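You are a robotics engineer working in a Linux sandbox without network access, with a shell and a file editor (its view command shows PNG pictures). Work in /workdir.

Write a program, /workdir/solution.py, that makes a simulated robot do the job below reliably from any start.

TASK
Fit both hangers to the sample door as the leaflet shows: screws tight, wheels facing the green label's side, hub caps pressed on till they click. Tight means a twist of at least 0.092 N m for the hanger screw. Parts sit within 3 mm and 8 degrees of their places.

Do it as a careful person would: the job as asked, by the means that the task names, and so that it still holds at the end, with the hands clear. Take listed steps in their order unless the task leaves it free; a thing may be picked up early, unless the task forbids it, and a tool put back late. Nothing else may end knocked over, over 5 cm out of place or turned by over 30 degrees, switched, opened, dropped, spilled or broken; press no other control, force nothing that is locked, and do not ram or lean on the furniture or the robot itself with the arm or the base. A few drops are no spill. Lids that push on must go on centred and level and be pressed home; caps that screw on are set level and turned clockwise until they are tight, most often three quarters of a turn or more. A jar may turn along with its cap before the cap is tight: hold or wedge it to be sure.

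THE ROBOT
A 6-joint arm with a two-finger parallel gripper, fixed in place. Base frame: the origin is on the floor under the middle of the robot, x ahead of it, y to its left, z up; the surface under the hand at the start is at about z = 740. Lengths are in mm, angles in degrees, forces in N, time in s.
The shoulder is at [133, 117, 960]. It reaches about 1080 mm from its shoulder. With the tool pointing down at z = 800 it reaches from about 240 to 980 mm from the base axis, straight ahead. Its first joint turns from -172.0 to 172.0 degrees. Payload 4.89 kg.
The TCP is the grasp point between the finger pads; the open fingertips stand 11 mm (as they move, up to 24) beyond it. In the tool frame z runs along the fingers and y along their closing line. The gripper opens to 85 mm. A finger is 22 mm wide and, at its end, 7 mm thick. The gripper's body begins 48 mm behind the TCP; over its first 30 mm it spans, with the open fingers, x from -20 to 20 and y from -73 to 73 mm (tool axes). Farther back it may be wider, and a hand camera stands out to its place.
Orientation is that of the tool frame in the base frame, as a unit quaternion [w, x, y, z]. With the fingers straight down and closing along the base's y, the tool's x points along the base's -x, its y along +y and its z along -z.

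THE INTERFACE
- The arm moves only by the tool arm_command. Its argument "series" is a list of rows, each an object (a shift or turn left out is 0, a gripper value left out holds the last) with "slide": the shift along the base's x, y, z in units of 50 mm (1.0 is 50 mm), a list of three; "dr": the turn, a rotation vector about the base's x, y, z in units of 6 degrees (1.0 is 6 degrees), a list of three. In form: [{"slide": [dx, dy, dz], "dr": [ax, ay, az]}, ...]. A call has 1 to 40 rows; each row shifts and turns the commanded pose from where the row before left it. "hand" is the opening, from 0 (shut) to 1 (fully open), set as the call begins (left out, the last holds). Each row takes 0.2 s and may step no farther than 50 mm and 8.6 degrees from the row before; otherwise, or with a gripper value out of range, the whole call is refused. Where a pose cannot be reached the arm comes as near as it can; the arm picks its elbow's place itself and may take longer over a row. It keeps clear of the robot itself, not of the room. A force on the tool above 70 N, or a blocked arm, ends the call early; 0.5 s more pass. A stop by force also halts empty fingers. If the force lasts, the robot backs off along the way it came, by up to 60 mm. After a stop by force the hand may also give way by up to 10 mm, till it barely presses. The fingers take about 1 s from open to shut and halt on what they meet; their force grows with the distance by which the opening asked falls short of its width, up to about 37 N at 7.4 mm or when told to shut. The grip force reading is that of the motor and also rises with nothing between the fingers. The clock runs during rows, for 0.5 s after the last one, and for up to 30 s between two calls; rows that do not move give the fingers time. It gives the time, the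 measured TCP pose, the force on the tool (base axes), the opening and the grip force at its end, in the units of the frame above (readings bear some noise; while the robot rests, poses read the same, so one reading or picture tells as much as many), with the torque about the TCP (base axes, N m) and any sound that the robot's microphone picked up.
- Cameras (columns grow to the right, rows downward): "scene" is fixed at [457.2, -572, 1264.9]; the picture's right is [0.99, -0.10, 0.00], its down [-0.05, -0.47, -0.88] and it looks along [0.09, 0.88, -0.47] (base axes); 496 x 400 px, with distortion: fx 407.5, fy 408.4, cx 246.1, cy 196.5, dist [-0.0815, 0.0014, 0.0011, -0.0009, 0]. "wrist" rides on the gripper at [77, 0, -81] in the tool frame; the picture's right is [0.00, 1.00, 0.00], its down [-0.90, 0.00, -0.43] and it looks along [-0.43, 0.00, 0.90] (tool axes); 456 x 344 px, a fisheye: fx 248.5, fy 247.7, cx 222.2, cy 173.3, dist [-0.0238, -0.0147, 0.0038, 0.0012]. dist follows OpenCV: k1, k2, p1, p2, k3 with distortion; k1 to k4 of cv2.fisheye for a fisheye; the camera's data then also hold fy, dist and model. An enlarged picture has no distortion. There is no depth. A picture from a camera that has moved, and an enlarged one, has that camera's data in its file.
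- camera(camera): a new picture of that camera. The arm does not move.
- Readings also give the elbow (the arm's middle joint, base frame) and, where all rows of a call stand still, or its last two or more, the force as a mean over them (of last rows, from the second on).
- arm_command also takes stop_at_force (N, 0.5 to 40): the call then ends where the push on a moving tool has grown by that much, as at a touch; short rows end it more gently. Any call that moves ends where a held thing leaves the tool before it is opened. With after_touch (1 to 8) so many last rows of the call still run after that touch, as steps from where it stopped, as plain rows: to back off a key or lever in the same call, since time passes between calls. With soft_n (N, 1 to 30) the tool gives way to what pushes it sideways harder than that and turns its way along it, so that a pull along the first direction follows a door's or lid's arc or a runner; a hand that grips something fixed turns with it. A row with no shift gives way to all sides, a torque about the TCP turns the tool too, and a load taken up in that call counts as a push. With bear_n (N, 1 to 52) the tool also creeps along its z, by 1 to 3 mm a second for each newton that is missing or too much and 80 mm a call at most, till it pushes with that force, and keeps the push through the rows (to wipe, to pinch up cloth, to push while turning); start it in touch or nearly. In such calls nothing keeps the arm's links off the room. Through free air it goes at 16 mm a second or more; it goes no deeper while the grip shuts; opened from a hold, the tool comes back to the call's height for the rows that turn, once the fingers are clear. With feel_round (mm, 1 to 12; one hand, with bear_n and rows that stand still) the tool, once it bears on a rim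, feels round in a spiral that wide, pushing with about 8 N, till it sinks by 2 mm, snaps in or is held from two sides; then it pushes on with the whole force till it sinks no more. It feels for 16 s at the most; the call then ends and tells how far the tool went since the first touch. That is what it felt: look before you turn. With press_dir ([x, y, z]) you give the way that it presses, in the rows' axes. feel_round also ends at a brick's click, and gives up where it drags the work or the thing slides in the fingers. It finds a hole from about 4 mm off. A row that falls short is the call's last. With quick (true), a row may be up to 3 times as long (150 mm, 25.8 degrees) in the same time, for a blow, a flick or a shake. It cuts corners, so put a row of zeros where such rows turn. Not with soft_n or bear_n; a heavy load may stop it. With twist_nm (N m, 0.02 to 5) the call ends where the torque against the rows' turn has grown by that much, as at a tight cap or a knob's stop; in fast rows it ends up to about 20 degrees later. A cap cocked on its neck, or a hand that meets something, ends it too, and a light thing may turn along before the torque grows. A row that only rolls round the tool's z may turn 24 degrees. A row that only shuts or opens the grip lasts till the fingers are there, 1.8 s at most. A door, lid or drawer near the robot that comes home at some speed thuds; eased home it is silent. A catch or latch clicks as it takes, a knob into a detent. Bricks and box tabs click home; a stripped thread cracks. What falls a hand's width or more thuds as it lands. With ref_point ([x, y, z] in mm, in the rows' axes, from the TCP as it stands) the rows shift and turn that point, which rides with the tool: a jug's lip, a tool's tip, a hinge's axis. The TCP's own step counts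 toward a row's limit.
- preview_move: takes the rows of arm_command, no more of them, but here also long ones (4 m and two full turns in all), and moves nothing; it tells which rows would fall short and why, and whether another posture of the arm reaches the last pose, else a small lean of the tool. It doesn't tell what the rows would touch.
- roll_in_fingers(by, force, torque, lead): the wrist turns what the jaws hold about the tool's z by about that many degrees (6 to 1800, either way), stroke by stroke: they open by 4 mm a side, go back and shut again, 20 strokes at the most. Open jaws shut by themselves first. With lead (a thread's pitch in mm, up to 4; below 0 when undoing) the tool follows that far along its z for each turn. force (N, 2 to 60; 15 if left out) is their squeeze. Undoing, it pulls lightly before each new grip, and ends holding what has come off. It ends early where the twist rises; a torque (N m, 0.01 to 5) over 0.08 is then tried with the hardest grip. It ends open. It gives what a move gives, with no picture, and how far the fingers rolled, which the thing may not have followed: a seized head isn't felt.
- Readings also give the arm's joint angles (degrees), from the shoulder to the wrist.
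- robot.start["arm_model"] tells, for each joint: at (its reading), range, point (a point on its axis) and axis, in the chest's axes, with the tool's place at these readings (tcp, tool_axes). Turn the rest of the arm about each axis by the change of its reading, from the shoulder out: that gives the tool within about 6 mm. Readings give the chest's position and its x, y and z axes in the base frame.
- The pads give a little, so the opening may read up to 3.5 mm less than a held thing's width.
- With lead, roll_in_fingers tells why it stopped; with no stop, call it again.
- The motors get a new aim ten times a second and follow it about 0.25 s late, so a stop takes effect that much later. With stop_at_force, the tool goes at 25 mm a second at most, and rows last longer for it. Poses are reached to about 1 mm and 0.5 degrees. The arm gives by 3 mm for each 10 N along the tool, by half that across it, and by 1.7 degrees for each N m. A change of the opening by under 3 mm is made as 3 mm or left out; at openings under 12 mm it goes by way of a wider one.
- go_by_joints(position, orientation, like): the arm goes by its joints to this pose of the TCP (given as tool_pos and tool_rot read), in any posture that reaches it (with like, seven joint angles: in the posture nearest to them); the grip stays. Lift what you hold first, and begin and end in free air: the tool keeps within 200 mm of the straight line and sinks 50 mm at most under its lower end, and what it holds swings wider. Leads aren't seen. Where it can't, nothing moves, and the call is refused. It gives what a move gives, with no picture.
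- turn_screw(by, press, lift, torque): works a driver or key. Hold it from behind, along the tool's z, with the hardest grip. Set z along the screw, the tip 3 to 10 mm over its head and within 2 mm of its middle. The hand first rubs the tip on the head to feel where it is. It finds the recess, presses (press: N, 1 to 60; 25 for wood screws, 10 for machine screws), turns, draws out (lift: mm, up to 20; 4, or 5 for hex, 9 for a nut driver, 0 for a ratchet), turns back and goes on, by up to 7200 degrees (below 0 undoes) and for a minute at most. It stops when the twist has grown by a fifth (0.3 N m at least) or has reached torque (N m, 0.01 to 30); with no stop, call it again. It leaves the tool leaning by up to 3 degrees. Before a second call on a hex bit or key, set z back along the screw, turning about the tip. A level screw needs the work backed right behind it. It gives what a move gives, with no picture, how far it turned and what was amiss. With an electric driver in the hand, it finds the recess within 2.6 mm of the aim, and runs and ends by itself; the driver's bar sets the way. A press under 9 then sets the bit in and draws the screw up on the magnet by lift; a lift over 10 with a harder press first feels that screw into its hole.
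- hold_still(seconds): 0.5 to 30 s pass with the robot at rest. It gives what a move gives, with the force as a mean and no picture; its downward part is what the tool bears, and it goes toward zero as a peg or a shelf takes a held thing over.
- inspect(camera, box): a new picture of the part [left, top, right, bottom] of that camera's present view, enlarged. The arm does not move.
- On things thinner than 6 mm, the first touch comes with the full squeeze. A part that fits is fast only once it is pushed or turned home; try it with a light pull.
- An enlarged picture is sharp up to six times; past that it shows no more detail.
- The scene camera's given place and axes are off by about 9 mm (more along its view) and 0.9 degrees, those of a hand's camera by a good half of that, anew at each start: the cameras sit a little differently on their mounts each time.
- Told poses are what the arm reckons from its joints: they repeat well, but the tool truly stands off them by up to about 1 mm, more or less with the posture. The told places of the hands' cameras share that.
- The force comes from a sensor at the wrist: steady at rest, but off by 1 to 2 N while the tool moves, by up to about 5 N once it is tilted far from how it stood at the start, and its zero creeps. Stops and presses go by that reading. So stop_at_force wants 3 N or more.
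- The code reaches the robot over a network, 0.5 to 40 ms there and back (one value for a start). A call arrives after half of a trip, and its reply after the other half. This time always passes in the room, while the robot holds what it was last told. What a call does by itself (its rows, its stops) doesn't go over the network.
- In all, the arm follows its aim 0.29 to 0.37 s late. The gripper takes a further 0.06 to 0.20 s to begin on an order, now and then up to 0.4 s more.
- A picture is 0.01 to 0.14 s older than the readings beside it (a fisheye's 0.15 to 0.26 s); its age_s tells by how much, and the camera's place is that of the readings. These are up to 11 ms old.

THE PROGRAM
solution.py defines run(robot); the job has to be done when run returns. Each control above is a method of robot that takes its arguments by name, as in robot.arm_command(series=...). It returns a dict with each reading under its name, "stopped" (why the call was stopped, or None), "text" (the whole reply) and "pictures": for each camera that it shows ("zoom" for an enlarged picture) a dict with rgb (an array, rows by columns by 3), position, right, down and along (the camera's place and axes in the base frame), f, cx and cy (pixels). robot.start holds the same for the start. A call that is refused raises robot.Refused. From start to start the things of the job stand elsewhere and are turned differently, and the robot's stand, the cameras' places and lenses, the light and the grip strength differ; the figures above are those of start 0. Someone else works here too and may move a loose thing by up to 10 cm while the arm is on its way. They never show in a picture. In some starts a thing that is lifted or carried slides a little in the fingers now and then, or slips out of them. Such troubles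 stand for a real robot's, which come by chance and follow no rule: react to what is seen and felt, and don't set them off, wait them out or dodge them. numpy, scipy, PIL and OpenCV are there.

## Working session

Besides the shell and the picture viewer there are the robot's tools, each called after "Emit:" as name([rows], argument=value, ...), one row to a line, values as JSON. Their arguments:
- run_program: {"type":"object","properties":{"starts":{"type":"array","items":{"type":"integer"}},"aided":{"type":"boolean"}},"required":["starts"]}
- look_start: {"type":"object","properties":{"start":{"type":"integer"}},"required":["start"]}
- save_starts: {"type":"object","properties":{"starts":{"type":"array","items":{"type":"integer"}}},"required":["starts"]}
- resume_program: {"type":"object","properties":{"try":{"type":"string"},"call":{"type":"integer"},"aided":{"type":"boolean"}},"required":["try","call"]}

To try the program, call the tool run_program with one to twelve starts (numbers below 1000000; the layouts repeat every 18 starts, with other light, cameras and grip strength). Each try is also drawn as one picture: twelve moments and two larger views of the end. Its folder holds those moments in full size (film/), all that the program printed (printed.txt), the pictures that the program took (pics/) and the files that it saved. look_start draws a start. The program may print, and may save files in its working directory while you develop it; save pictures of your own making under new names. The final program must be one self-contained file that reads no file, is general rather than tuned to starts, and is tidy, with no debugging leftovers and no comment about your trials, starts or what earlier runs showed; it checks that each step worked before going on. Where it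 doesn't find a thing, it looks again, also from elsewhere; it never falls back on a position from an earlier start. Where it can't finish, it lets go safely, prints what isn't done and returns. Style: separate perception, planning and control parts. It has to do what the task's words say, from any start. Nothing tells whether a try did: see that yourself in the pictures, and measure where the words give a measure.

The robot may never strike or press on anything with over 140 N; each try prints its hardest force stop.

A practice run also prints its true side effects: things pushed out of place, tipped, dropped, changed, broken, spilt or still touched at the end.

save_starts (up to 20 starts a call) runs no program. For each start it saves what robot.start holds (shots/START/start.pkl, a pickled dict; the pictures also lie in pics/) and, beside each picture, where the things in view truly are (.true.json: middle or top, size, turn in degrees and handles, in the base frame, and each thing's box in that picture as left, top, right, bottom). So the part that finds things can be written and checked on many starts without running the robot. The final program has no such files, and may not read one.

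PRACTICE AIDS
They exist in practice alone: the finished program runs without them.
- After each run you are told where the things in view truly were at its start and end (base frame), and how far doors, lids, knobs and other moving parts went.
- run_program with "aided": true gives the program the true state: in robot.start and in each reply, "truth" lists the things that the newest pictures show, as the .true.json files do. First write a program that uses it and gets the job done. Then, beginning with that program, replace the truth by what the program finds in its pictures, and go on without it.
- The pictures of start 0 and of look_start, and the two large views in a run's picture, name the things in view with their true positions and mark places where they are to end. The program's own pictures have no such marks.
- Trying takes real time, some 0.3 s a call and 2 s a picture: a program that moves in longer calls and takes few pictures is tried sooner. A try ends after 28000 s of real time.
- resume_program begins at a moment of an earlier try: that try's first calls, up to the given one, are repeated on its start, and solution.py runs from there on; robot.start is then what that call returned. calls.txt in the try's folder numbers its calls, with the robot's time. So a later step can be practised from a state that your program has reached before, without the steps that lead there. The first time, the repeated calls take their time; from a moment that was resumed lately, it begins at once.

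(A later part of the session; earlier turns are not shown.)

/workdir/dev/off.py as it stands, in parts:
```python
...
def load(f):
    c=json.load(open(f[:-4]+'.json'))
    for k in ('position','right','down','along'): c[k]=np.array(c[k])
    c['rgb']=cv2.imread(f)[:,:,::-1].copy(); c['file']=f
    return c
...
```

```bash
cd /workdir; cat src/f_control.py dev/mk.sh dev/xh.py dev/x8.py dev/x9.py dev/x10.py dev/lib.py
```

```text
# =====================================================================================
# Control: the arm and its camera
# =====================================================================================

class Setback(Exception):
    """A step did not work out."""


class Arm:
    """Moves by absolute poses and keeps the newest readings."""

    def __init__(self, robot):
        self.robot, self.now = robot, robot.start
        self.resting, self.sounds = True, []
        self.chance = np.random.default_rng(1)

    @property
    def T(self):
        w, x, y, z = self.now["tool_rot"]
        return pose(self.now["tool_pos"], Rotation.from_quat([x, y, z, w]).as_matrix())

    @property
    def p(self):
        return np.array(self.now["tool_pos"], float)

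    @property
    def opening(self):
        return self.now["opening"]

    @property
    def force(self):
        return np.array(self.now.get("mean force", self.now["contact_force"]), float)

    def call(self, control, **arguments):
        self.now = getattr(self.robot, control)(**arguments)
        self.resting = control == "hold_still"
        self.sounds += [line for line in self.now["text"].split("\n") if line.startswith("heard")]
        return self.now

    def heard(self, sound):
        return any(sound in line for line in self.sounds)

    def rest(self):
        if not self.resting:
            self.call("hold_still", seconds=0.5)

    @staticmethod
    def rows(A, B, step=40.0, turn_step=8.3):
        d, w = B[:3, 3] - A[:3, 3], turn_vector(B[:3, :3] @ A[:3, :3].T)
        n = int(max(1, np.ceil(norm(d) / step - 0.01), np.ceil(norm(w) / turn_step)))
        return [{"slide": (d / n / 50).tolist(), "dr": (w / n / 6).tolist()}] * n

    def send(self, rows, **options):
        """Run the rows; returns why they were stopped, or None."""
        for i in range(0, len(rows), 40):
            if self.call("arm_command", series=rows[i:i + 40], **options)["stopped"]:
                break
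        return self.now["stopped"]

    def go(self, *targets, step=30.0, **options):
        poses = [self.T, *targets]
        return self.send([row for A, B in zip(poses, poses[1:]) for row in self.rows(A, B, step)], **options)

    def shift(self, d, step=10.0, **options):
        return self.send(self.rows(np.eye(4), pose(d), step), **options)

    def set_opening(self, mm):
        self.send([{}], hand=float(np.clip(mm / 85, 0, 1)))

    def settle(self, T, way, point=(0, 0, 0), tolerance=0.25, tries=10):
        """Bring a point of the tool frame exactly to its place, across the way of approach.

        The joints skip very small steps, so each correction rides on a short move out and back."""
        for i in range(tries):
            error = carry(T, point) - carry(self.T, point)
            askew = turn_vector(T @ inv(self.T))
            if norm(error - (error @ way) * way) < tolerance + 0.015 * i and abs(error @ way) < 0.9 and norm(askew) < 0.55:
                return
            askew *= (0.6 if norm(askew) < 1.2 else 1.0) * (norm(askew) > 0.45)
            error -= np.cross(np.radians(askew), self.T[:3, :3] @ point)
            error *= 0.45 if norm(error) < 1.3 else 0.9
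            out = 2.5 * self.chance.choice([-1.0, 1.0], 3)
            out += (-3.0 - out @ way) * way
            if self.send(self.rows(np.eye(4), small_pose(np.r_[out + error, askew])) + [{}] + self.rows(np.eye(4), pose(-out))):
                raise Setback("the hand met something")

    def touch(self, way, distance, force=3.0, step=1.0):
        """Go along a way till something is felt, then rest. Returns whether something was."""
        stopped = self.shift(way * distance, step, stop_at_force=force)
        self.rest()
        return bool(stopped)


class Eye:
    """Takes enlarged pictures with the wrist camera."""

    def __init__(self, arm, start):
        self.arm, self.lens = arm, start["pictures"]["wrist"]
        self.told = inv(arm.T) @ camera_pose(self.lens)
        self.mount = self.told.copy()

    def look(self, point, radius, blockers=()):
        """A view of the ball of that radius round the point."""
        self.arm.rest()
        local = carry(inv(self.arm.T @ self.mount), point)
        rim = lens_pixels(self.lens, local + ring(radius, 0, n=12) @ swing(Z, local).T)
        half = max(38.0, (rim.max(0) - rim.min(0)).max() / 2)
        return self.look_box((rim.max(0) + rim.min(0)) / 2, half, blockers)

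    def look_box(self, centre, half, blockers=()):
        self.arm.rest()
        size = np.array(self.lens["rgb"].shape[1::-1])
        half = min(half, size.min() / 2)
        centre = np.clip(centre, half, size - half)
        bounds = [int(round(v)) for v in (*(centre - half), *(centre + half))]
        picture = self.arm.robot.inspect(camera="wrist", box=bounds)["pictures"]["zoom"]
        tool = pose(self.arm.p, camera_pose(picture)[:3, :3] @ self.told[:3, :3].T)
        fingers = Shape([box(*spans) for spans in finger_boxes(self.arm.opening)], step=100)
        return View(picture, tool, self.mount, [*blockers, (fingers, tool, 0.5)])

    def aimed(self, point, distance, R):
        """The tool pose, turned as R, that has the point on the camera's axis."""
        camera = pose(R=R) @ self.mount
        return pose(point - distance * camera[:3, 2] - camera[:3, 3], R)
#!/bin/bash
cd /workdir; cat src/*.py dev/xh.py dev/$1 > solution.py
np.set_printoptions(precision=2,suppress=True,linewidth=170)
def draw(view,items,k=1):
    im=view.rgb[:,:,::-1].copy()
    for sh,T in items:
        for p in view.outline(sh,T)[1]: cv2.circle(im,tuple((p*16).round().astype(int)),8,(0,255,0) if sh is CAP else (0,0,255),-1,cv2.LINE_AA,4)
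    return im
_n=[0]
def dump(view,items=(),tag=''):
    import pickle
    _n[0]+=1; cv2.imwrite(f'v{_n[0]:03d}{tag}.png',draw(view,items)); pickle.dump(dict(rgb=view.rgb,tool=view.tool,T=view.T,f=view.f,c=view.centre,op=a.opening,items=[T for _,T in items]),open(f'v{_n[0]:03d}.pkl','wb'))
def show(tag='',ref=None):
    r=a.now
    extra=[l for l in r['text'].split('\n') if l.split(':')[0] not in ('time','tool_pos','tool_rot','contact_force','torque','opening','gripper_force','joint angles','elbow','chest position','chest axes',"joints allow a turn about the tool's z of",'mean force')]
    print(f'[{NC[0]}]',tag,a.p if ref is None else (a.p-ref[:3,3],turn_vector(a.T@inv(ref))),'F',a.force,'op',r['opening'],r['gripper_force'],r['stopped'] or '',extra or '',a.sounds or '',flush=True); a.sounds=[]
NC=[0]
class Count:
    def __init__(s,r): s.r=r; s.start=r.start
    def __getattr__(s,k):
        def f(**kw): NC[0]+=1; return getattr(s.r,k)(**kw)
        return f
DOOR=pose([584.88,209.75,841.72],rot(Z,90.03)); TZ=740.0
HELD=[None]
def setup(robot,n0=0):
    import pickle
    global a,e,P,R0
    NC[0]=n0; R0=robot=Count(robot)
    s=pickle.load(open('/workdir/shots/2/start.pkl','rb'))
    class F: start=s
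    e=Eye(Arm(F),s); a=e.arm=Arm(robot); a.resting=False
    e.mount=pose([76.9,0,-81.4],e.told[:3,:3])@small_pose([3.28,-2.43,5.15,-0.63,-0.10,-0.21])
    P=Planner(Kinematics(s),TZ)
    P.things['door']=Boxes.round(box(180,17.5,(-102,3)),box((110,140),50,(-102,-60)),box((-140,-110),50,(-102,-60))).at(DOOR)
    P.things['driver']=Boxes.round(box(53,35,(0,70)),box(25,25,(70,226)),grow=3).at(pose([750,-76,TZ],rot(Z,-105)))
    P.things['leaflet']=Boxes.round(box(215,(0,200),(0,290))).at(pose([864,293,TZ],rot(Z,-76))@pose([0,-100,0],rot(X,-20)))
    P.things['block']=Boxes.round(box(50,20,(0,20))).at(pose([520,-60,TZ],rot(Z,-90)))
    P.things['p1']=Boxes.round(box(30,30,(0,30))).at(pose([509,154,TZ])); P.things['p2']=Boxes.round(box(30,30,(0,30))).at(pose([670,418,TZ]))
def body():
    b=hand_boxes(a.opening)
    return b if HELD[0] is None else b+Boxes.round(*HELD[0][0].solids).at(HELD[0][1])
def travel(T,without=()):
    legs=P.route(a.T,T,body(),without)
    if legs is None: raise Setback(f'no route {P.clearance([a.T,T],body(),without)} {P.kinematics.joints(np.array([a.T,T]))}')
    rows=[]
    for leg in legs:
        L=list(leg[:-1:3])+[leg[-1]]
        rows+=[r for A,B in zip(L,L[1:]) for r in a.rows(A,B,32)]+[{}]
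    if a.send(rows) or norm(a.p-T[:3,3])>3: show('TRAVEL',T); raise Setback('travel')
def locate(shape,T,R,spread=(3,3,.2,.3,.3,6),dist=170,tag='',search=5):
    c=carry(T,shape.middle); travel(e.aimed(c,dist,R)); v=e.look(c,shape.radius+8)
    if search: T,s=slide_search(v,shape,T,X,Y,search,.5)
    T=fit_pose([v],shape,T,spread); dump(v,[(shape,T)],tag); print('located',T[:3,3],turn_vector(T),np.array(edge_score([v],shape,T))); return T
def inhand(shape,G,spread=(1,.3,0,1.5,4,1.5),tag='hand'):
    v=e.look(carry(a.T@G,shape.middle),shape.radius+6); W=v.tool; ray=unit(carry(W@G,shape.middle)-v.eye); ac=unit(np.cross(W[:3,1],ray))
    T=fit_pose([v],shape,W@G,spread,np.c_[ac,np.cross(ray,ac),ray]); dump(v,[(shape,T)],tag); G2=inv(W)@T
    print('inhand shift',carry(G2,shape.middle)-carry(G,shape.middle),'turn',turn_vector(G2@inv(G)),np.array(edge_score([v],shape,T))); return G2
def lean(az,tilt,flip=False):
    "tool leaning toward azimuth az; camera on the upper side unless flip"
    return rot(Z,az)@rot(Y,tilt)@DOWN@rot(Z,180 if flip else 0)
def lying(p,az):
    "screw with middle p, head toward az"
    return pose([p[0],p[1],TZ+3.35],rot(Z,az)@rot(Y,82))@pose([0,0,6])
def find_screw(p,R=DOWN):
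    c=np.array([*p,TZ+3]); travel(e.aimed(c,170,R)); v=e.look(c,20)
    T,s=max((slide_search(v,SCREW,lying(p,az),X,Y,5,.5) for az in range(0,360,8)),key=lambda r:r[1])
    T=fit_pose([v],SCREW,T,(3,3,.1,.3,.3,8)); dump(v,[(SCREW,T)]); print('screw',T[:3,3],heading(T[:3,2]),np.array(edge_score([v],SCREW,T))); return T
def grasp(centre,az,tilt,flip,width,low,flat=11):
    R=lean(az,tilt,flip); h=centre[2]-low; t=np.radians(max(tilt,.01))
    inset=flat if tilt==0 else min(5,h*(1/np.tan(t)-np.tan(t))/2)
    corner=np.array([11 if flip else -11,0,finger_reach(width)])
    return pose(np.r_[centre[:2],low]+inset*(rot(Z,az)@X)-R@corner,R)
def truth(name):
    t=R0.camera(camera='wrist').get('truth')
    if t: print([{k:x.get(k) for k in ('centre','yaw','tilt')} for x in (t['things'] if isinstance(t,dict) else t) if name in x['name']])
def pick(shape,T,W,opening,without=(),feel=False):
    a.set_opening(opening); travel(shifted(W,[0,0,25]),without); U=shifted(W,[0,0,3]); a.go(U,step=8); a.settle(U,-Z)
    if feel:
        a.touch(-Z,6,step=1); show('table',W); a.shift([0,0,1])
    else: a.shift([0,0,-3])
    a.set_opening(0); show('grip',W); G=inv(a.T)@T
    m=carry(G,shape.middle); G=shifted(G,[0,-m[1],0]); a.shift([0,0,25],step=5); HELD[0]=shape,G
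    return G
def snap(p,r,items=(),tag=''):
    v=e.look(np.array(p,float),r); dump(v,items,tag); return v
def run(robot):
    setup(robot)
    for p,yaw,k,gy in (([620,513,TZ],-60,115,90),([555,429,TZ],4,-115,90)):
        a.set_opening(40)
        T=locate(BRACKET,pose(p,rot(Z,yaw)),DOWN,(3,3,0,0,0,6))
        yaw=heading(T[:3,0])
        W=grasp(carry(T,[0,0,18]),yaw+gy,0,False,26 if gy else 15,TZ+8)
        G=pick(BRACKET,T,W,38 if gy else 28); inhand(BRACKET,G)
        goal=min((DOOR@pose([k,0,0],rot(Z,s)) for s in (0,180)),key=lambda g:abs(P.kinematics.joints((g@inv(G))[None])[0,5]))
        travel(shifted(goal@inv(G),[0,0,15])); inhand(BRACKET,G)
        if k<0: G=shifted(G,[1.2,0,0])
        for i in range(4):
            W=goal@inv(G)
            U=shifted(W,[0,0,6]); a.go(U); a.settle(U,-Z,G[:3,3]); show('settled',U)
            a.touch(-Z,9); show('down',W)
            v=e.look(goal[:3,3],45); S=v.tool@G; low=a.p[2]-W[2,3]<1
            S[2,3]=goal[2,3]+(0 if low else 3); v.blockers.append((Shape([box(180,17.5,(-50,3))]),DOOR,-.6)); S=slide_search(v,BRACKET,S,X,Y,3,.2)[0]; S=fit_pose([v],BRACKET,S,(2,2,0,0,0,2),reaches=(.6,.4,.3)); dump(v,[(BRACKET,S)]); print('seen',S[:3,3]-goal[:3,3],turn_vector(S@inv(goal)),np.array(edge_score([v],BRACKET,S)))
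            if low: break
            G=inv(v.tool)@S
            a.shift([0,0,3])
        a.set_opening(38); a.shift([0,0,50]); HELD[0]=None
        P.things[f'b{k}']=Boxes.round(*BRACKET.solids).at(goal)
        locate(BRACKET,goal,DOWN,(2,2,2,2,2,2),search=0); print(goal[:3,3]); truth('bracket'); show('done')
def fitted():
    for k in (115,-115): P.things[f'b{k}']=Boxes.round(*BRACKET.solids).at(DOOR@pose([k,0,0]))
def screw_in(p,hx,flipfirst=False):
    a.set_opening(17); T=find_screw(p,DOWN if p[0]<600 else rot(Z,90)@DOWN); az=heading(T[:3,2]); head=carry(T,[0,0,1.45]); hole=DOOR@pose([hx,0,3+16]); best=None
    for tilt in (54,48,40,0):
      for flip in (False,True):
        W=grasp(head,az,tilt,flip,9.2,TZ+.7,18.5); c=P.clearance([W],hand_boxes(17),table_margin=5)[0]
        print(tilt,flip,round(c,1),end='; ')
        if c<1.5: continue
        G=inv(W)@T
        for s in range(0,360,15):
            Wp=hole@turned(Z,s)@inv(G); c2=P.clearance([Wp,shifted(Wp,[0,0,-4])],hand_boxes(17)+hand_boxes(9)).min(); sl=P.kinematics.slack(P.kinematics.joints(np.array([W,Wp]))).min()
            sc=min(c2,6)+min(sl,30)/30+tilt/30
            if best is None or sc>best[0]: best=sc,W,s,tilt,flip,c,c2,sl
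    print(best[2:]); W,s=best[1:3]
    G=pick(SCREW,T,W,17,feel=True); inhand(SCREW,G,(.5,.3,0,1,8,1))
    Wp=hole@turned(Z,s)@inv(G); travel(shifted(Wp,[0,0,12])); G=inhand(SCREW,G,(.5,.3,0,1,8,1)); Wp=hole@turned(Z,s)@inv(G)
    U=shifted(Wp,[0,0,2]); a.go(U); a.settle(U,-Z,carry(G,[0,0,-16])); show('settled',U); c=hole[:3,3]-[0,0,8]; br=(BRACKET,DOOR@pose([np.sign(hx)*115,0,0]))
    snap(c,18,[(SCREW,a.T@G),br])
    a.touch(-Z,12); show('in',Wp); snap(c,18,[(SCREW,a.T@G),br])
    a.set_opening(17); show('open'); HELD[0]=None; snap(c,18)
    a.shift(-a.T[:3,2]*40,step=8); snap(c,18); truth('screw'); show('done')
    P.things[f's{hx}']=Boxes.round(box(6,6,(3,21))).at(DOOR@pose([hx,0,0]))
def run(robot):
    setup(robot,199); fitted()
    for p,hx in (([669,181],-143),): screw_in(p,hx)
    a.set_opening(85)
    for yaw,tilt,z,d in ((-15,0,966,200),(-15,-40,900,300),(75,-40,900,300),(-15,-50,830,200)):
        c=np.array([749.5,-76,z]); travel(e.aimed(c,d,rot(Z,yaw)@rot(Y,tilt)@DOWN)); snap(c,50 if d==200 else 100)
    show('end')
def run(robot):
    setup(robot,260); show('start'); print(a.now['torque'])
    for i in range(3): a.call('hold_still',seconds=1); print(a.now['torque'],a.force)
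    for i in range(8):
        a.send([{'dr':[0,0,-3/6]}]); print(a.now['torque'],a.force,turn_vector(a.T@pose(R=DOWN.T)),a.sounds)
    truth('screw')
    a.shift([0,0,10]); print(a.now['torque'],a.force); truth('screw')
    print(a.call('turn_screw',by=3600,press=15,lift=4,torque=.3)['text']);a.shift([0,0,30]); truth('screw')
import glob,os,sys,json,pickle
for _f in sorted(glob.glob('/workdir/src/*.py')): exec(compile(open(_f).read(),_f,'exec'))
from mont import mont
np.set_printoptions(precision=2,suppress=True,linewidth=170)
def loadpic(f):
    c=json.load(open(f[:-4]+'.json'))
    for k in ('position','right','down','along'): c[k]=np.array(c[k])
    c['rgb']=cv2.imread(f)[:,:,::-1].copy(); c['file']=f
    return c
def draw(view,items,k=1):
    im=cv2.resize(view.rgb[:,:,::-1].copy(),None,fx=k,fy=k,interpolation=cv2.INTER_CUBIC)
    for sh,T in items:
        for p in view.outline(sh,T)[1]:
            cv2.circle(im,tuple((((p+.5)*k-.5)*16).round().astype(int)),10,(0,0,255) if im[int(p[1]*k),int(p[0]*k),2]<1.5*im[int(p[1]*k),int(p[0]*k),1] else (0,255,0),-1,cv2.LINE_AA,4)
    return im
def loadview(f):
    d=pickle.load(open(f,'rb')); v=View(dict(rgb=d['rgb'],f=d['f'],cx=d['c'][0],cy=d['c'][1]),d['tool'],inv(d['tool'])@d['T'])
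    v.blockers=[(Shape([box(*s) for s in finger_boxes(d['op'])],step=100),v.tool,.5)]; v.d=d
    return v
```

View /workdir/start0/pics/000_scene.png

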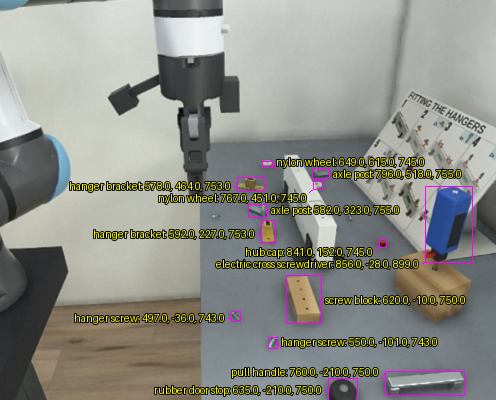

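```bash
cd /workdir; ls runs runs/027_start2 runs/028_start2; tail -5 runs/027_start2/calls.txt; cat runs/027_start2/printed.txt | tail -30; python3 -c "
import json
for k in ('scene','wrist'):
    t=json.load(open(f'shots/2/pics/000_{k}.true.json'))
    print(json.dumps(t)[:6000])
"; ls shots/2/pics
```

```text
runs:
002_start1
003_start2
004_start2
005_start2
006_start2
007_start0
008_start2
009_start2
010_start2
011_start2
012_start2
013_start2
014_start2
015_start2
016_start2
017_start2
018_start2
019_start2
020_start2
021_start2
022_start2
023_start2
024_start2
025_start2
026_start2
027_start2
028_start2

runs/027_start2:
calls.txt
film
film.png
pics
printed.txt
solution.py

runs/028_start2:
calls.txt
film
film.png
pics
printed.txt
solution.py
258 374.7 s arm_command
259 375.9 s arm_command
260 403.4 s turn_screw
261 404.6 s arm_command
262 404.6 s camera
gripper_force: 32.5
joint angles: [16.3, 14.0, 0.0, 87.8, 101.9, 89.5, 14.9]
elbow: [157.1, 36.1, 1372.0]
chest position: [-0.0, -0.2, 960.0]
chest axes: [[1.0, 0.0, -0.0001], [0.0, 1.0, -0.0001], [0.0001, 0.0001, 1.0]]
heard: click
stops so far: 3, the hardest at 78 N
turned: 0.0
stopped: the twist has grown
[253] after (array([  1.32,  -1.48, -21.82]), array([ 0.46, -0.11,  1.49])) F [-0.7 -0.4 -6.4] op 41.9 32.5 the twist has grown ['heard: click', 'stops so far: 3, the hardest at 78 N', 'turned: 0.0', 'stopped: the twist has grown'] ['heard: click']
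[{'centre': [585.0, 123.0, 851.0], 'yaw': -72.0, 'tilt': 0}, {'centre': [585.0, 297.0, 839.0], 'yaw': -111.0, 'tilt': 0}, {'centre': [585.0, 353.0, 839.0], 'yaw': 86.0, 'tilt': 0}]
[259] over (array([-1.07, -0.98, -0.42]), array([ 0.34, -0.23, -0.11])) F [-0.9  0.1 -3.4] op 41.9 31.9  ['stops so far: 3, the hardest at 78 N'] 
time: 403.4
tool_pos: [583.9, 123.0, 1051.0]
tool_rot: [0.004, -0.012, 1.0, 0.001]
contact_force: [-0.8, -0.5, -6.7]
torque: [0.04, -0.08, 0.08]
opening: 41.9
gripper_force: 32.8
joint angles: [-1.3, 5.1, 0.0, 98.4, 104.0, 89.9, -2.7]
elbow: [97.9, 6.1, 1383.1]
chest position: [-0.0, -0.2, 960.0]
chest axes: [[1.0, 0.0, -0.0001], [0.0, 1.0, 0.0], [0.0001, 0.0, 1.0]]
heard: click
stops so far: 3, the hardest at 78 N
turned: 0.0
stopped: the twist has grown
[260] after (array([ -0.37,  -0.08, -21.72]), array([ 0.11, -0.46,  1.38])) F [-0.8 -0.5 -6.7] op 41.9 32.8 the twist has grown ['heard: click', 'stops so far: 3, the hardest at 78 N', 'turned: 0.0', 'stopped: the twist has grown'] ['heard: click']
[{'centre': [585.0, 297.0, 839.0], 'yaw': -111.0, 'tilt': 0}, {'centre': [585.0, 353.0, 839.0], 'yaw': 86.0, 'tilt': 0}]
[262] end [ 584.   122.9 1081.9] F [-0.5 -0.3 -3.6] op 41.9 33.1  ['stops so far: 3, the hardest at 78 N'] 
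{"time_s": 0.0, "things": [{"name": "hanger bracket", "centre": [555.0, 429.0, 753.0], "size": [76.0, 26.0, 27.0], "yaw": 4.0, "tilt": 0, "foot_top_z": [740.0, 767.0], "box": [133, 271, 163, 302]}, {"name": "axle post", "centre": [670.0, 418.0, 755.0], "size": [19.0, 54.0, 30.0], "yaw": 43.0, "tilt": 0, "foot_top_z": [740.0, 770.0], "box": [120, 237, 136, 258]}, {"name": "nylon wheel", "centre": [405.0, -31.0, 745.0], "size": [34.0, 34.0, 10.0], "yaw": 131.0, "tilt": 0, "foot_top_z": [740.0, 750.0], "box": [343, 223, 357, 236]}, {"name": "hanger bracket", "centre": [620.0, 513.0, 753.0], "size": [76.0, 26.0, 27.0], "yaw": -60.0, "tilt": 0, "foot_top_z": [740.0, 767.0], "box": [83, 269, 114, 302]}, {"name": "axle post", "centre": [509.0, 154.0, 755.0], "size": [19.0, 54.0, 30.0], "yaw": 47.0, "tilt": 0, "foot_top_z": [740.0, 770.0], "box": [257, 228, 267, 248]}, {"name": "hanger screw", "centre": [384.0, 55.0, 743.0], "size": [9.0, 9.0, 20.0], "yaw": 45.0, "tilt": 81, "foot_top_z": [736.0, 750.0], "box": [327, 250, 334, 258]}, {"name": "hanger screw", "centre": [409.0, 87.0, 743.0], "size": [9.0, 9.0, 20.0], "yaw": 139.0, "tilt": 81, "foot_top_z": [736.0, 750.0]}, {"name": "hub cap", "centre": [513.0, 31.0, 745.0], "size": [16.0, 16.0, 11.0], "yaw": -68.0, "tilt": 0, "foot_top_z": [740.0, 751.0], "box": [297, 209, 304, 217]}, {"name": "hanger screw", "centre": [449.0, 111.0, 744.0], "size": [9.0, 9.0, 20.0], "yaw": -75.0, "tilt": 81, "foot_top_z": [737.0, 750.0]}, {"name": "hub cap", "centre": [376.0, 253.0, 745.0], "size": [16.0, 16.0, 11.0], "yaw": -39.0, "tilt": 0, "foot_top_z": [740.0, 751.0], "box": [260, 297, 268, 307]}, {"name": "electric cross screwdriver", "centre": [749.0, -76.0, 899.0], "size": [42.0, 42.0, 134.0], "yaw": -105.0, "tilt": 0, "foot_top_z": [832.0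, 966.0], "box": [266, 72, 289, 122]}, {"name": "screw block", "centre": [520.0, -60.0, 750.0], "size": [100.0, 40.0, 20.0], "yaw": -90.0, "tilt": 0, "foot_top_z": [740.0, 760.0], "box": [305, 178, 346, 210]}, {"name": "way bar (green end pushed in: it drives in; red: o", "centre": [744.0, -74.0, 848.0], "moves": "slides", "axis": [-0.97, 0.26, -0.01], "now": 5.0, "shut_open": [-5.0, 5.0], "box": [276, 116, 281, 123]}, {"name": "rubber door stop", "centre": [535.0, -260.0, 750.0], "size": [38.0, 38.0, 21.0], "yaw": -90.0, "tilt": 0, "foot_top_z": [740.0, 761.0], "box": [367, 152, 382, 167]}, {"name": "tool block", "centre": [750.0, -76.0, 775.0], "size": [105.0, 70.0, 70.0], "yaw": -105.0, "tilt": 0, "foot_top_z": [740.0, 810.0], "box": [251, 115, 298, 158]}, {"name": "pull handle", "centre": [660.0, -260.0, 750.0], "size": [112.0, 16.0, 21.0], "yaw": -2.0, "tilt": 0, "foot_top_z": [740.0, 761.0], "box": [327, 122, 358, 149]}]}
{"time_s": 0.0, "things": [{"name": "hanger bracket", "centre": [555.0, 429.0, 753.0], "size": [76.0, 26.0, 27.0], "yaw": 4.0, "tilt": 0, "foot_top_z": [740.0, 767.0], "box": [431, 131, 447, 161]}, {"name": "axle post", "centre": [670.0, 418.0, 755.0], "size": [19.0, 54.0, 30.0], "yaw": 43.0, "tilt": 0, "foot_top_z": [740.0, 770.0], "box": [414, 188, 433, 201]}, {"name": "nylon wheel", "centre": [405.0, -31.0, 745.0], "size": [34.0, 34.0, 10.0], "yaw": 131.0, "tilt": 0, "foot_top_z": [740.0, 750.0], "box": [247, 39, 270, 60]}, {"name": "hanger bracket", "centre": [620.0, 513.0, 753.0], "size": [76.0, 26.0, 27.0], "yaw": -60.0, "tilt": 0, "foot_top_z": [740.0, 767.0], "box": [449, 163, 455, 180]}, {"name": "axle post", "centre": [509.0, 154.0, 755.0], "size": [19.0, 54.0, 30.0], "yaw": 47.0, "tilt": 0, "foot_top_z": [740.0, 770.0], "box": [340, 104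, 371, 133]}, {"name": "hanger screw", "centre": [384.0, 55.0, 743.0], "size": [9.0, 9.0, 20.0], "yaw": 45.0, "tilt": 81, "foot_top_z": [736.0, 750.0], "box": [306, 36, 316, 49]}, {"name": "hanger screw", "centre": [409.0, 87.0, 743.0], "size": [9.0, 9.0, 20.0], "yaw": 139.0, "tilt": 81, "foot_top_z": [736.0, 750.0], "box": [325, 53, 332, 65]}, {"name": "hub cap", "centre": [513.0, 31.0, 745.0], "size": [16.0, 16.0, 11.0], "yaw": -68.0, "tilt": 0, "foot_top_z": [740.0, 751.0], "box": [288, 111, 299, 121]}, {"name": "hanger screw", "centre": [449.0, 111.0, 744.0], "size": [9.0, 9.0, 20.0], "yaw": -75.0, "tilt": 81, "foot_top_z": [737.0, 750.0], "box": [332, 79, 345, 87]}, {"name": "hub cap", "centre": [376.0, 253.0, 745.0], "size": [16.0, 16.0, 11.0], "yaw": -39.0, "tilt": 0, "foot_top_z": [740.0, 751.0], "box": [396, 53, 407, 65]}, {"name": "electric cross screwdriver", "centre": [749.0, -76.0, 899.0], "size": [42.0, 42.0, 134.0], "yaw": -105.0, "tilt": 0, "foot_top_z": [832.0, 966.0], "box": [212, 256, 250, 329]}, {"name": "screw block", "centre": [520.0, -60.0, 750.0], "size": [100.0, 40.0, 20.0], "yaw": -90.0, "tilt": 0, "foot_top_z": [740.0, 760.0], "box": [208, 106, 272, 133]}, {"name": "way bar (green end pushed in: it drives in; red: o", "centre": [744.0, -74.0, 848.0], "moves": "slides", "axis": [-0.97, 0.26, -0.01], "now": 5.0, "shut_open": [-5.0, 5.0], "box": [229, 252, 236, 263]}, {"name": "rubber door stop", "centre": [535.0, -260.0, 750.0], "size": [38.0, 38.0, 21.0], "yaw": -90.0, "tilt": 0, "foot_top_z": [740.0, 761.0], "box": [112, 117, 135, 141]}, {"name": "tool block", "centre": [750.0, -76.0, 775.0], "size": [105.0, 70.0, 70.0], "yaw": -105.0, "tilt": 0, "foot_top_z": [740.0, 810.0], "box": [196, 209, 262, 267]}, {"name": "pull handle", "centre": [660.0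, -260.0, 750.0], "size": [112.0, 16.0, 21.0], "yaw": -2.0, "tilt": 0, "foot_top_z": [740.0, 761.0], "box": [123, 164, 142, 219]}]}
000_scene.json
000_scene.png
000_scene.true.json
000_wrist.json
000_wrist.png
000_wrist.true.json
```

```bash
cd /workdir; for r in runs/00[2-9]*; do echo $r $(ls $r/pics | wc -l); done; ls runs/002_start1/pics runs/003_start2/pics runs/004_start2/pics; cat dev/mont.py; cat dev/m4.py dev/m5.py
```

```text
runs/002_start1 4
runs/003_start2 18
runs/004_start2 52
runs/005_start2 86
runs/006_start2 74
runs/007_start0 110
runs/008_start2 24
runs/009_start2 8
runs/002_start1/pics:
000_scene.json
000_scene.png
000_wrist.json
000_wrist.png

runs/003_start2/pics:
000_scene.json
000_scene.png
000_wrist.json
000_wrist.png
002_wrist.json
002_wrist.png
003_zoom.json
003_zoom.png
004_zoom.json
004_zoom.png
005_zoom.json
005_zoom.png
006_zoom.json
006_zoom.png
007_zoom.json
007_zoom.png
008_zoom.json
008_zoom.png

runs/004_start2/pics:
000_scene.json
000_scene.png
000_wrist.json
000_wrist.png
002_wrist.json
002_wrist.png
003_zoom.json
003_zoom.png
004_zoom.json
004_zoom.png
005_zoom.json
005_zoom.png
006_zoom.json
006_zoom.png
007_zoom.json
007_zoom.png
008_zoom.json
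008_zoom.png
013_wrist.json
013_wrist.png
014_zoom.json
014_zoom.png
019_wrist.json
019_wrist.png
020_zoom.json
020_zoom.png
024_wrist.json
024_wrist.png
025_zoom.json
025_zoom.png
030_wrist.json
030_wrist.png
031_zoom.json
031_zoom.png
036_wrist.json
036_wrist.png
037_zoom.json
037_zoom.png
041_wrist.json
041_wrist.png
042_zoom.json
042_zoom.png
047_wrist.json
047_wrist.png
048_zoom.json
048_zoom.png
050_wrist.json
050_wrist.png
051_zoom.json
051_zoom.png
052_zoom.json
052_zoom.png
import cv2,numpy as np,sys,glob,os
def mont(fs,out='/tmp/a.png',cols=3,size=480,label=True):
    ims=[]
    for f in fs:
        i=cv2.imread(f) if isinstance(f,str) else f
        s=size/max(i.shape[:2]); i=cv2.resize(i,None,fx=s,fy=s,interpolation=cv2.INTER_AREA if s<1 else cv2.INTER_CUBIC)
        c=np.zeros((size,size,3),np.uint8); c[:i.shape[0],:i.shape[1]]=i[:size,:size]
        if isinstance(f,str) and label: cv2.putText(c,os.path.basename(f)[:-4],(3,14),0,0.5,(0,255,255),1)
        ims.append(c)
    while len(ims)%cols: ims.append(np.zeros_like(ims[0]))
    cv2.imwrite(out,np.vstack([np.hstack(ims[i:i+cols]) for i in range(0,len(ims),cols)]))
if __name__=='__main__':
    mont(sys.argv[3:],cols=int(sys.argv[1]),size=int(sys.argv[2]))
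from lib import *
D=pickle.load(open('/workdir/runs/013_start2/cal.pkl','rb'))
C=small_pose([3.11,-2.466,4.534,-0.683,-0.065,-0.441]); DOOR=pose([585.95,209.9,840.85],rot(Z,90.06))
sh=Shape([box(180,17.5,(-200,3))],[(frame(38.5,13.5,3,(s*115,0)),Z) for s in (-1,1)]+[(ring(2.6,0,(s*115+k*28,0),18),Z) for s in(-1,1) for k in (-1,1)],step=1.5)
MR=Rotation.from_matrix([T[:3,:3].T@c[:3,:3] for T,c,*_ in D]).mean().as_matrix()
vs=[]
for T,c,rgb,f,ce,tag in D:
    v=View(dict(rgb=rgb,position=c[:3,3],right=c[:3,0],down=c[:3,1],along=c[:3,2],f=f,cx=ce[0],cy=ce[1]),C); v.tool=pose(T[:3,3],c[:3,:3]@MR.T); v.tag=tag
    v.blockers=[(Shape([box(*s) for s in finger_boxes(85)],step=100),v.tool,2)]
    t=fit_pose([v],sh,DOOR,[2,2,2,.3,.3,.3]); v.m=match_edges(v,sh,t,.35); vs.append(v)
for mode in (0,1):
    def cam(v,x): return (v.told if mode==0 else v.tool@pose([76.9,0,-81.4],MR))@small_pose(x[:6])
    def res(x):
        out=[]
        for v in vs: v.T=cam(v,x); out.append(edge_misfit(v,DOOR@small_pose(x[6:]),v.m)*np.sqrt(v.m[3]))
        return np.concatenate(out)
    s=least_squares(res,np.r_[3.1,-2.4,4.5,-.68,-.06,-.44,np.zeros(6)],loss='cauchy',f_scale=.15); r=res(s.x)
    print(mode,s.x,np.median(abs(r)),(DOOR@small_pose(s.x[6:]))[:3,3])
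    offs=[]
    for v in vs:
        T=DOOR@small_pose(s.x[6:]); t=fit_pose([v],sh,T,[2,2,0,0,0,0],v.T[:3,:3],(.6,.3)); offs.append(v.T[:3,:3].T@(t-T)[:3,3])
    print(np.array(offs)[:,:2].T)
print([ (v.told[:3,3]-(v.tool@pose([76.9,0,-81.4]))[:3,3]).round(1).tolist() for v in vs])
from lib import *
ims=[]
for s in range(18):
    st=pickle.load(open(f'/workdir/shots/{s}/start.pkl','rb')); pic=st['pictures']['scene']; C=camera_pose(pic)
    xs=np.arange(1400,-300,-3.); ys=np.arange(1200,-700,-3.)
    z=float(sys.argv[1])
    Pts=np.stack(np.broadcast_arrays(xs[:,None],ys[None],z),-1).reshape(-1,3); L=carry(inv(C),Pts); px=lens_pixels(pic,L); px[L[:,2]<10]=-9
    im=cv2.remap(np.ascontiguousarray(pic['rgb'][:,:,::-1]),px.reshape(len(xs),len(ys),2).astype(np.float32),None,cv2.INTER_LINEAR)
    for g in range(-200,1400,200): cv2.line(im,(0,(1400-g)//3),(999,(1400-g)//3),(0,255,255) if g else (0,0,255),1)
    for g in range(-600,1200,200): cv2.line(im,((1200-g)//3,0),((1200-g)//3,999),(0,255,255) if g else (0,0,255),1)
    cv2.putText(im,str(s),(5,25),0,1,(0,255,0),2); ims.append(im)
mont(ims[:12],cols=4,size=500); mont(ims[12:],'/tmp/b.png',cols=3,size=500)
```

```bash
cd /workdir; python3 dev/mont.py 3 600 runs/003_start2/pics/00[3-8]_zoom.png
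```

```text
(no output)
```

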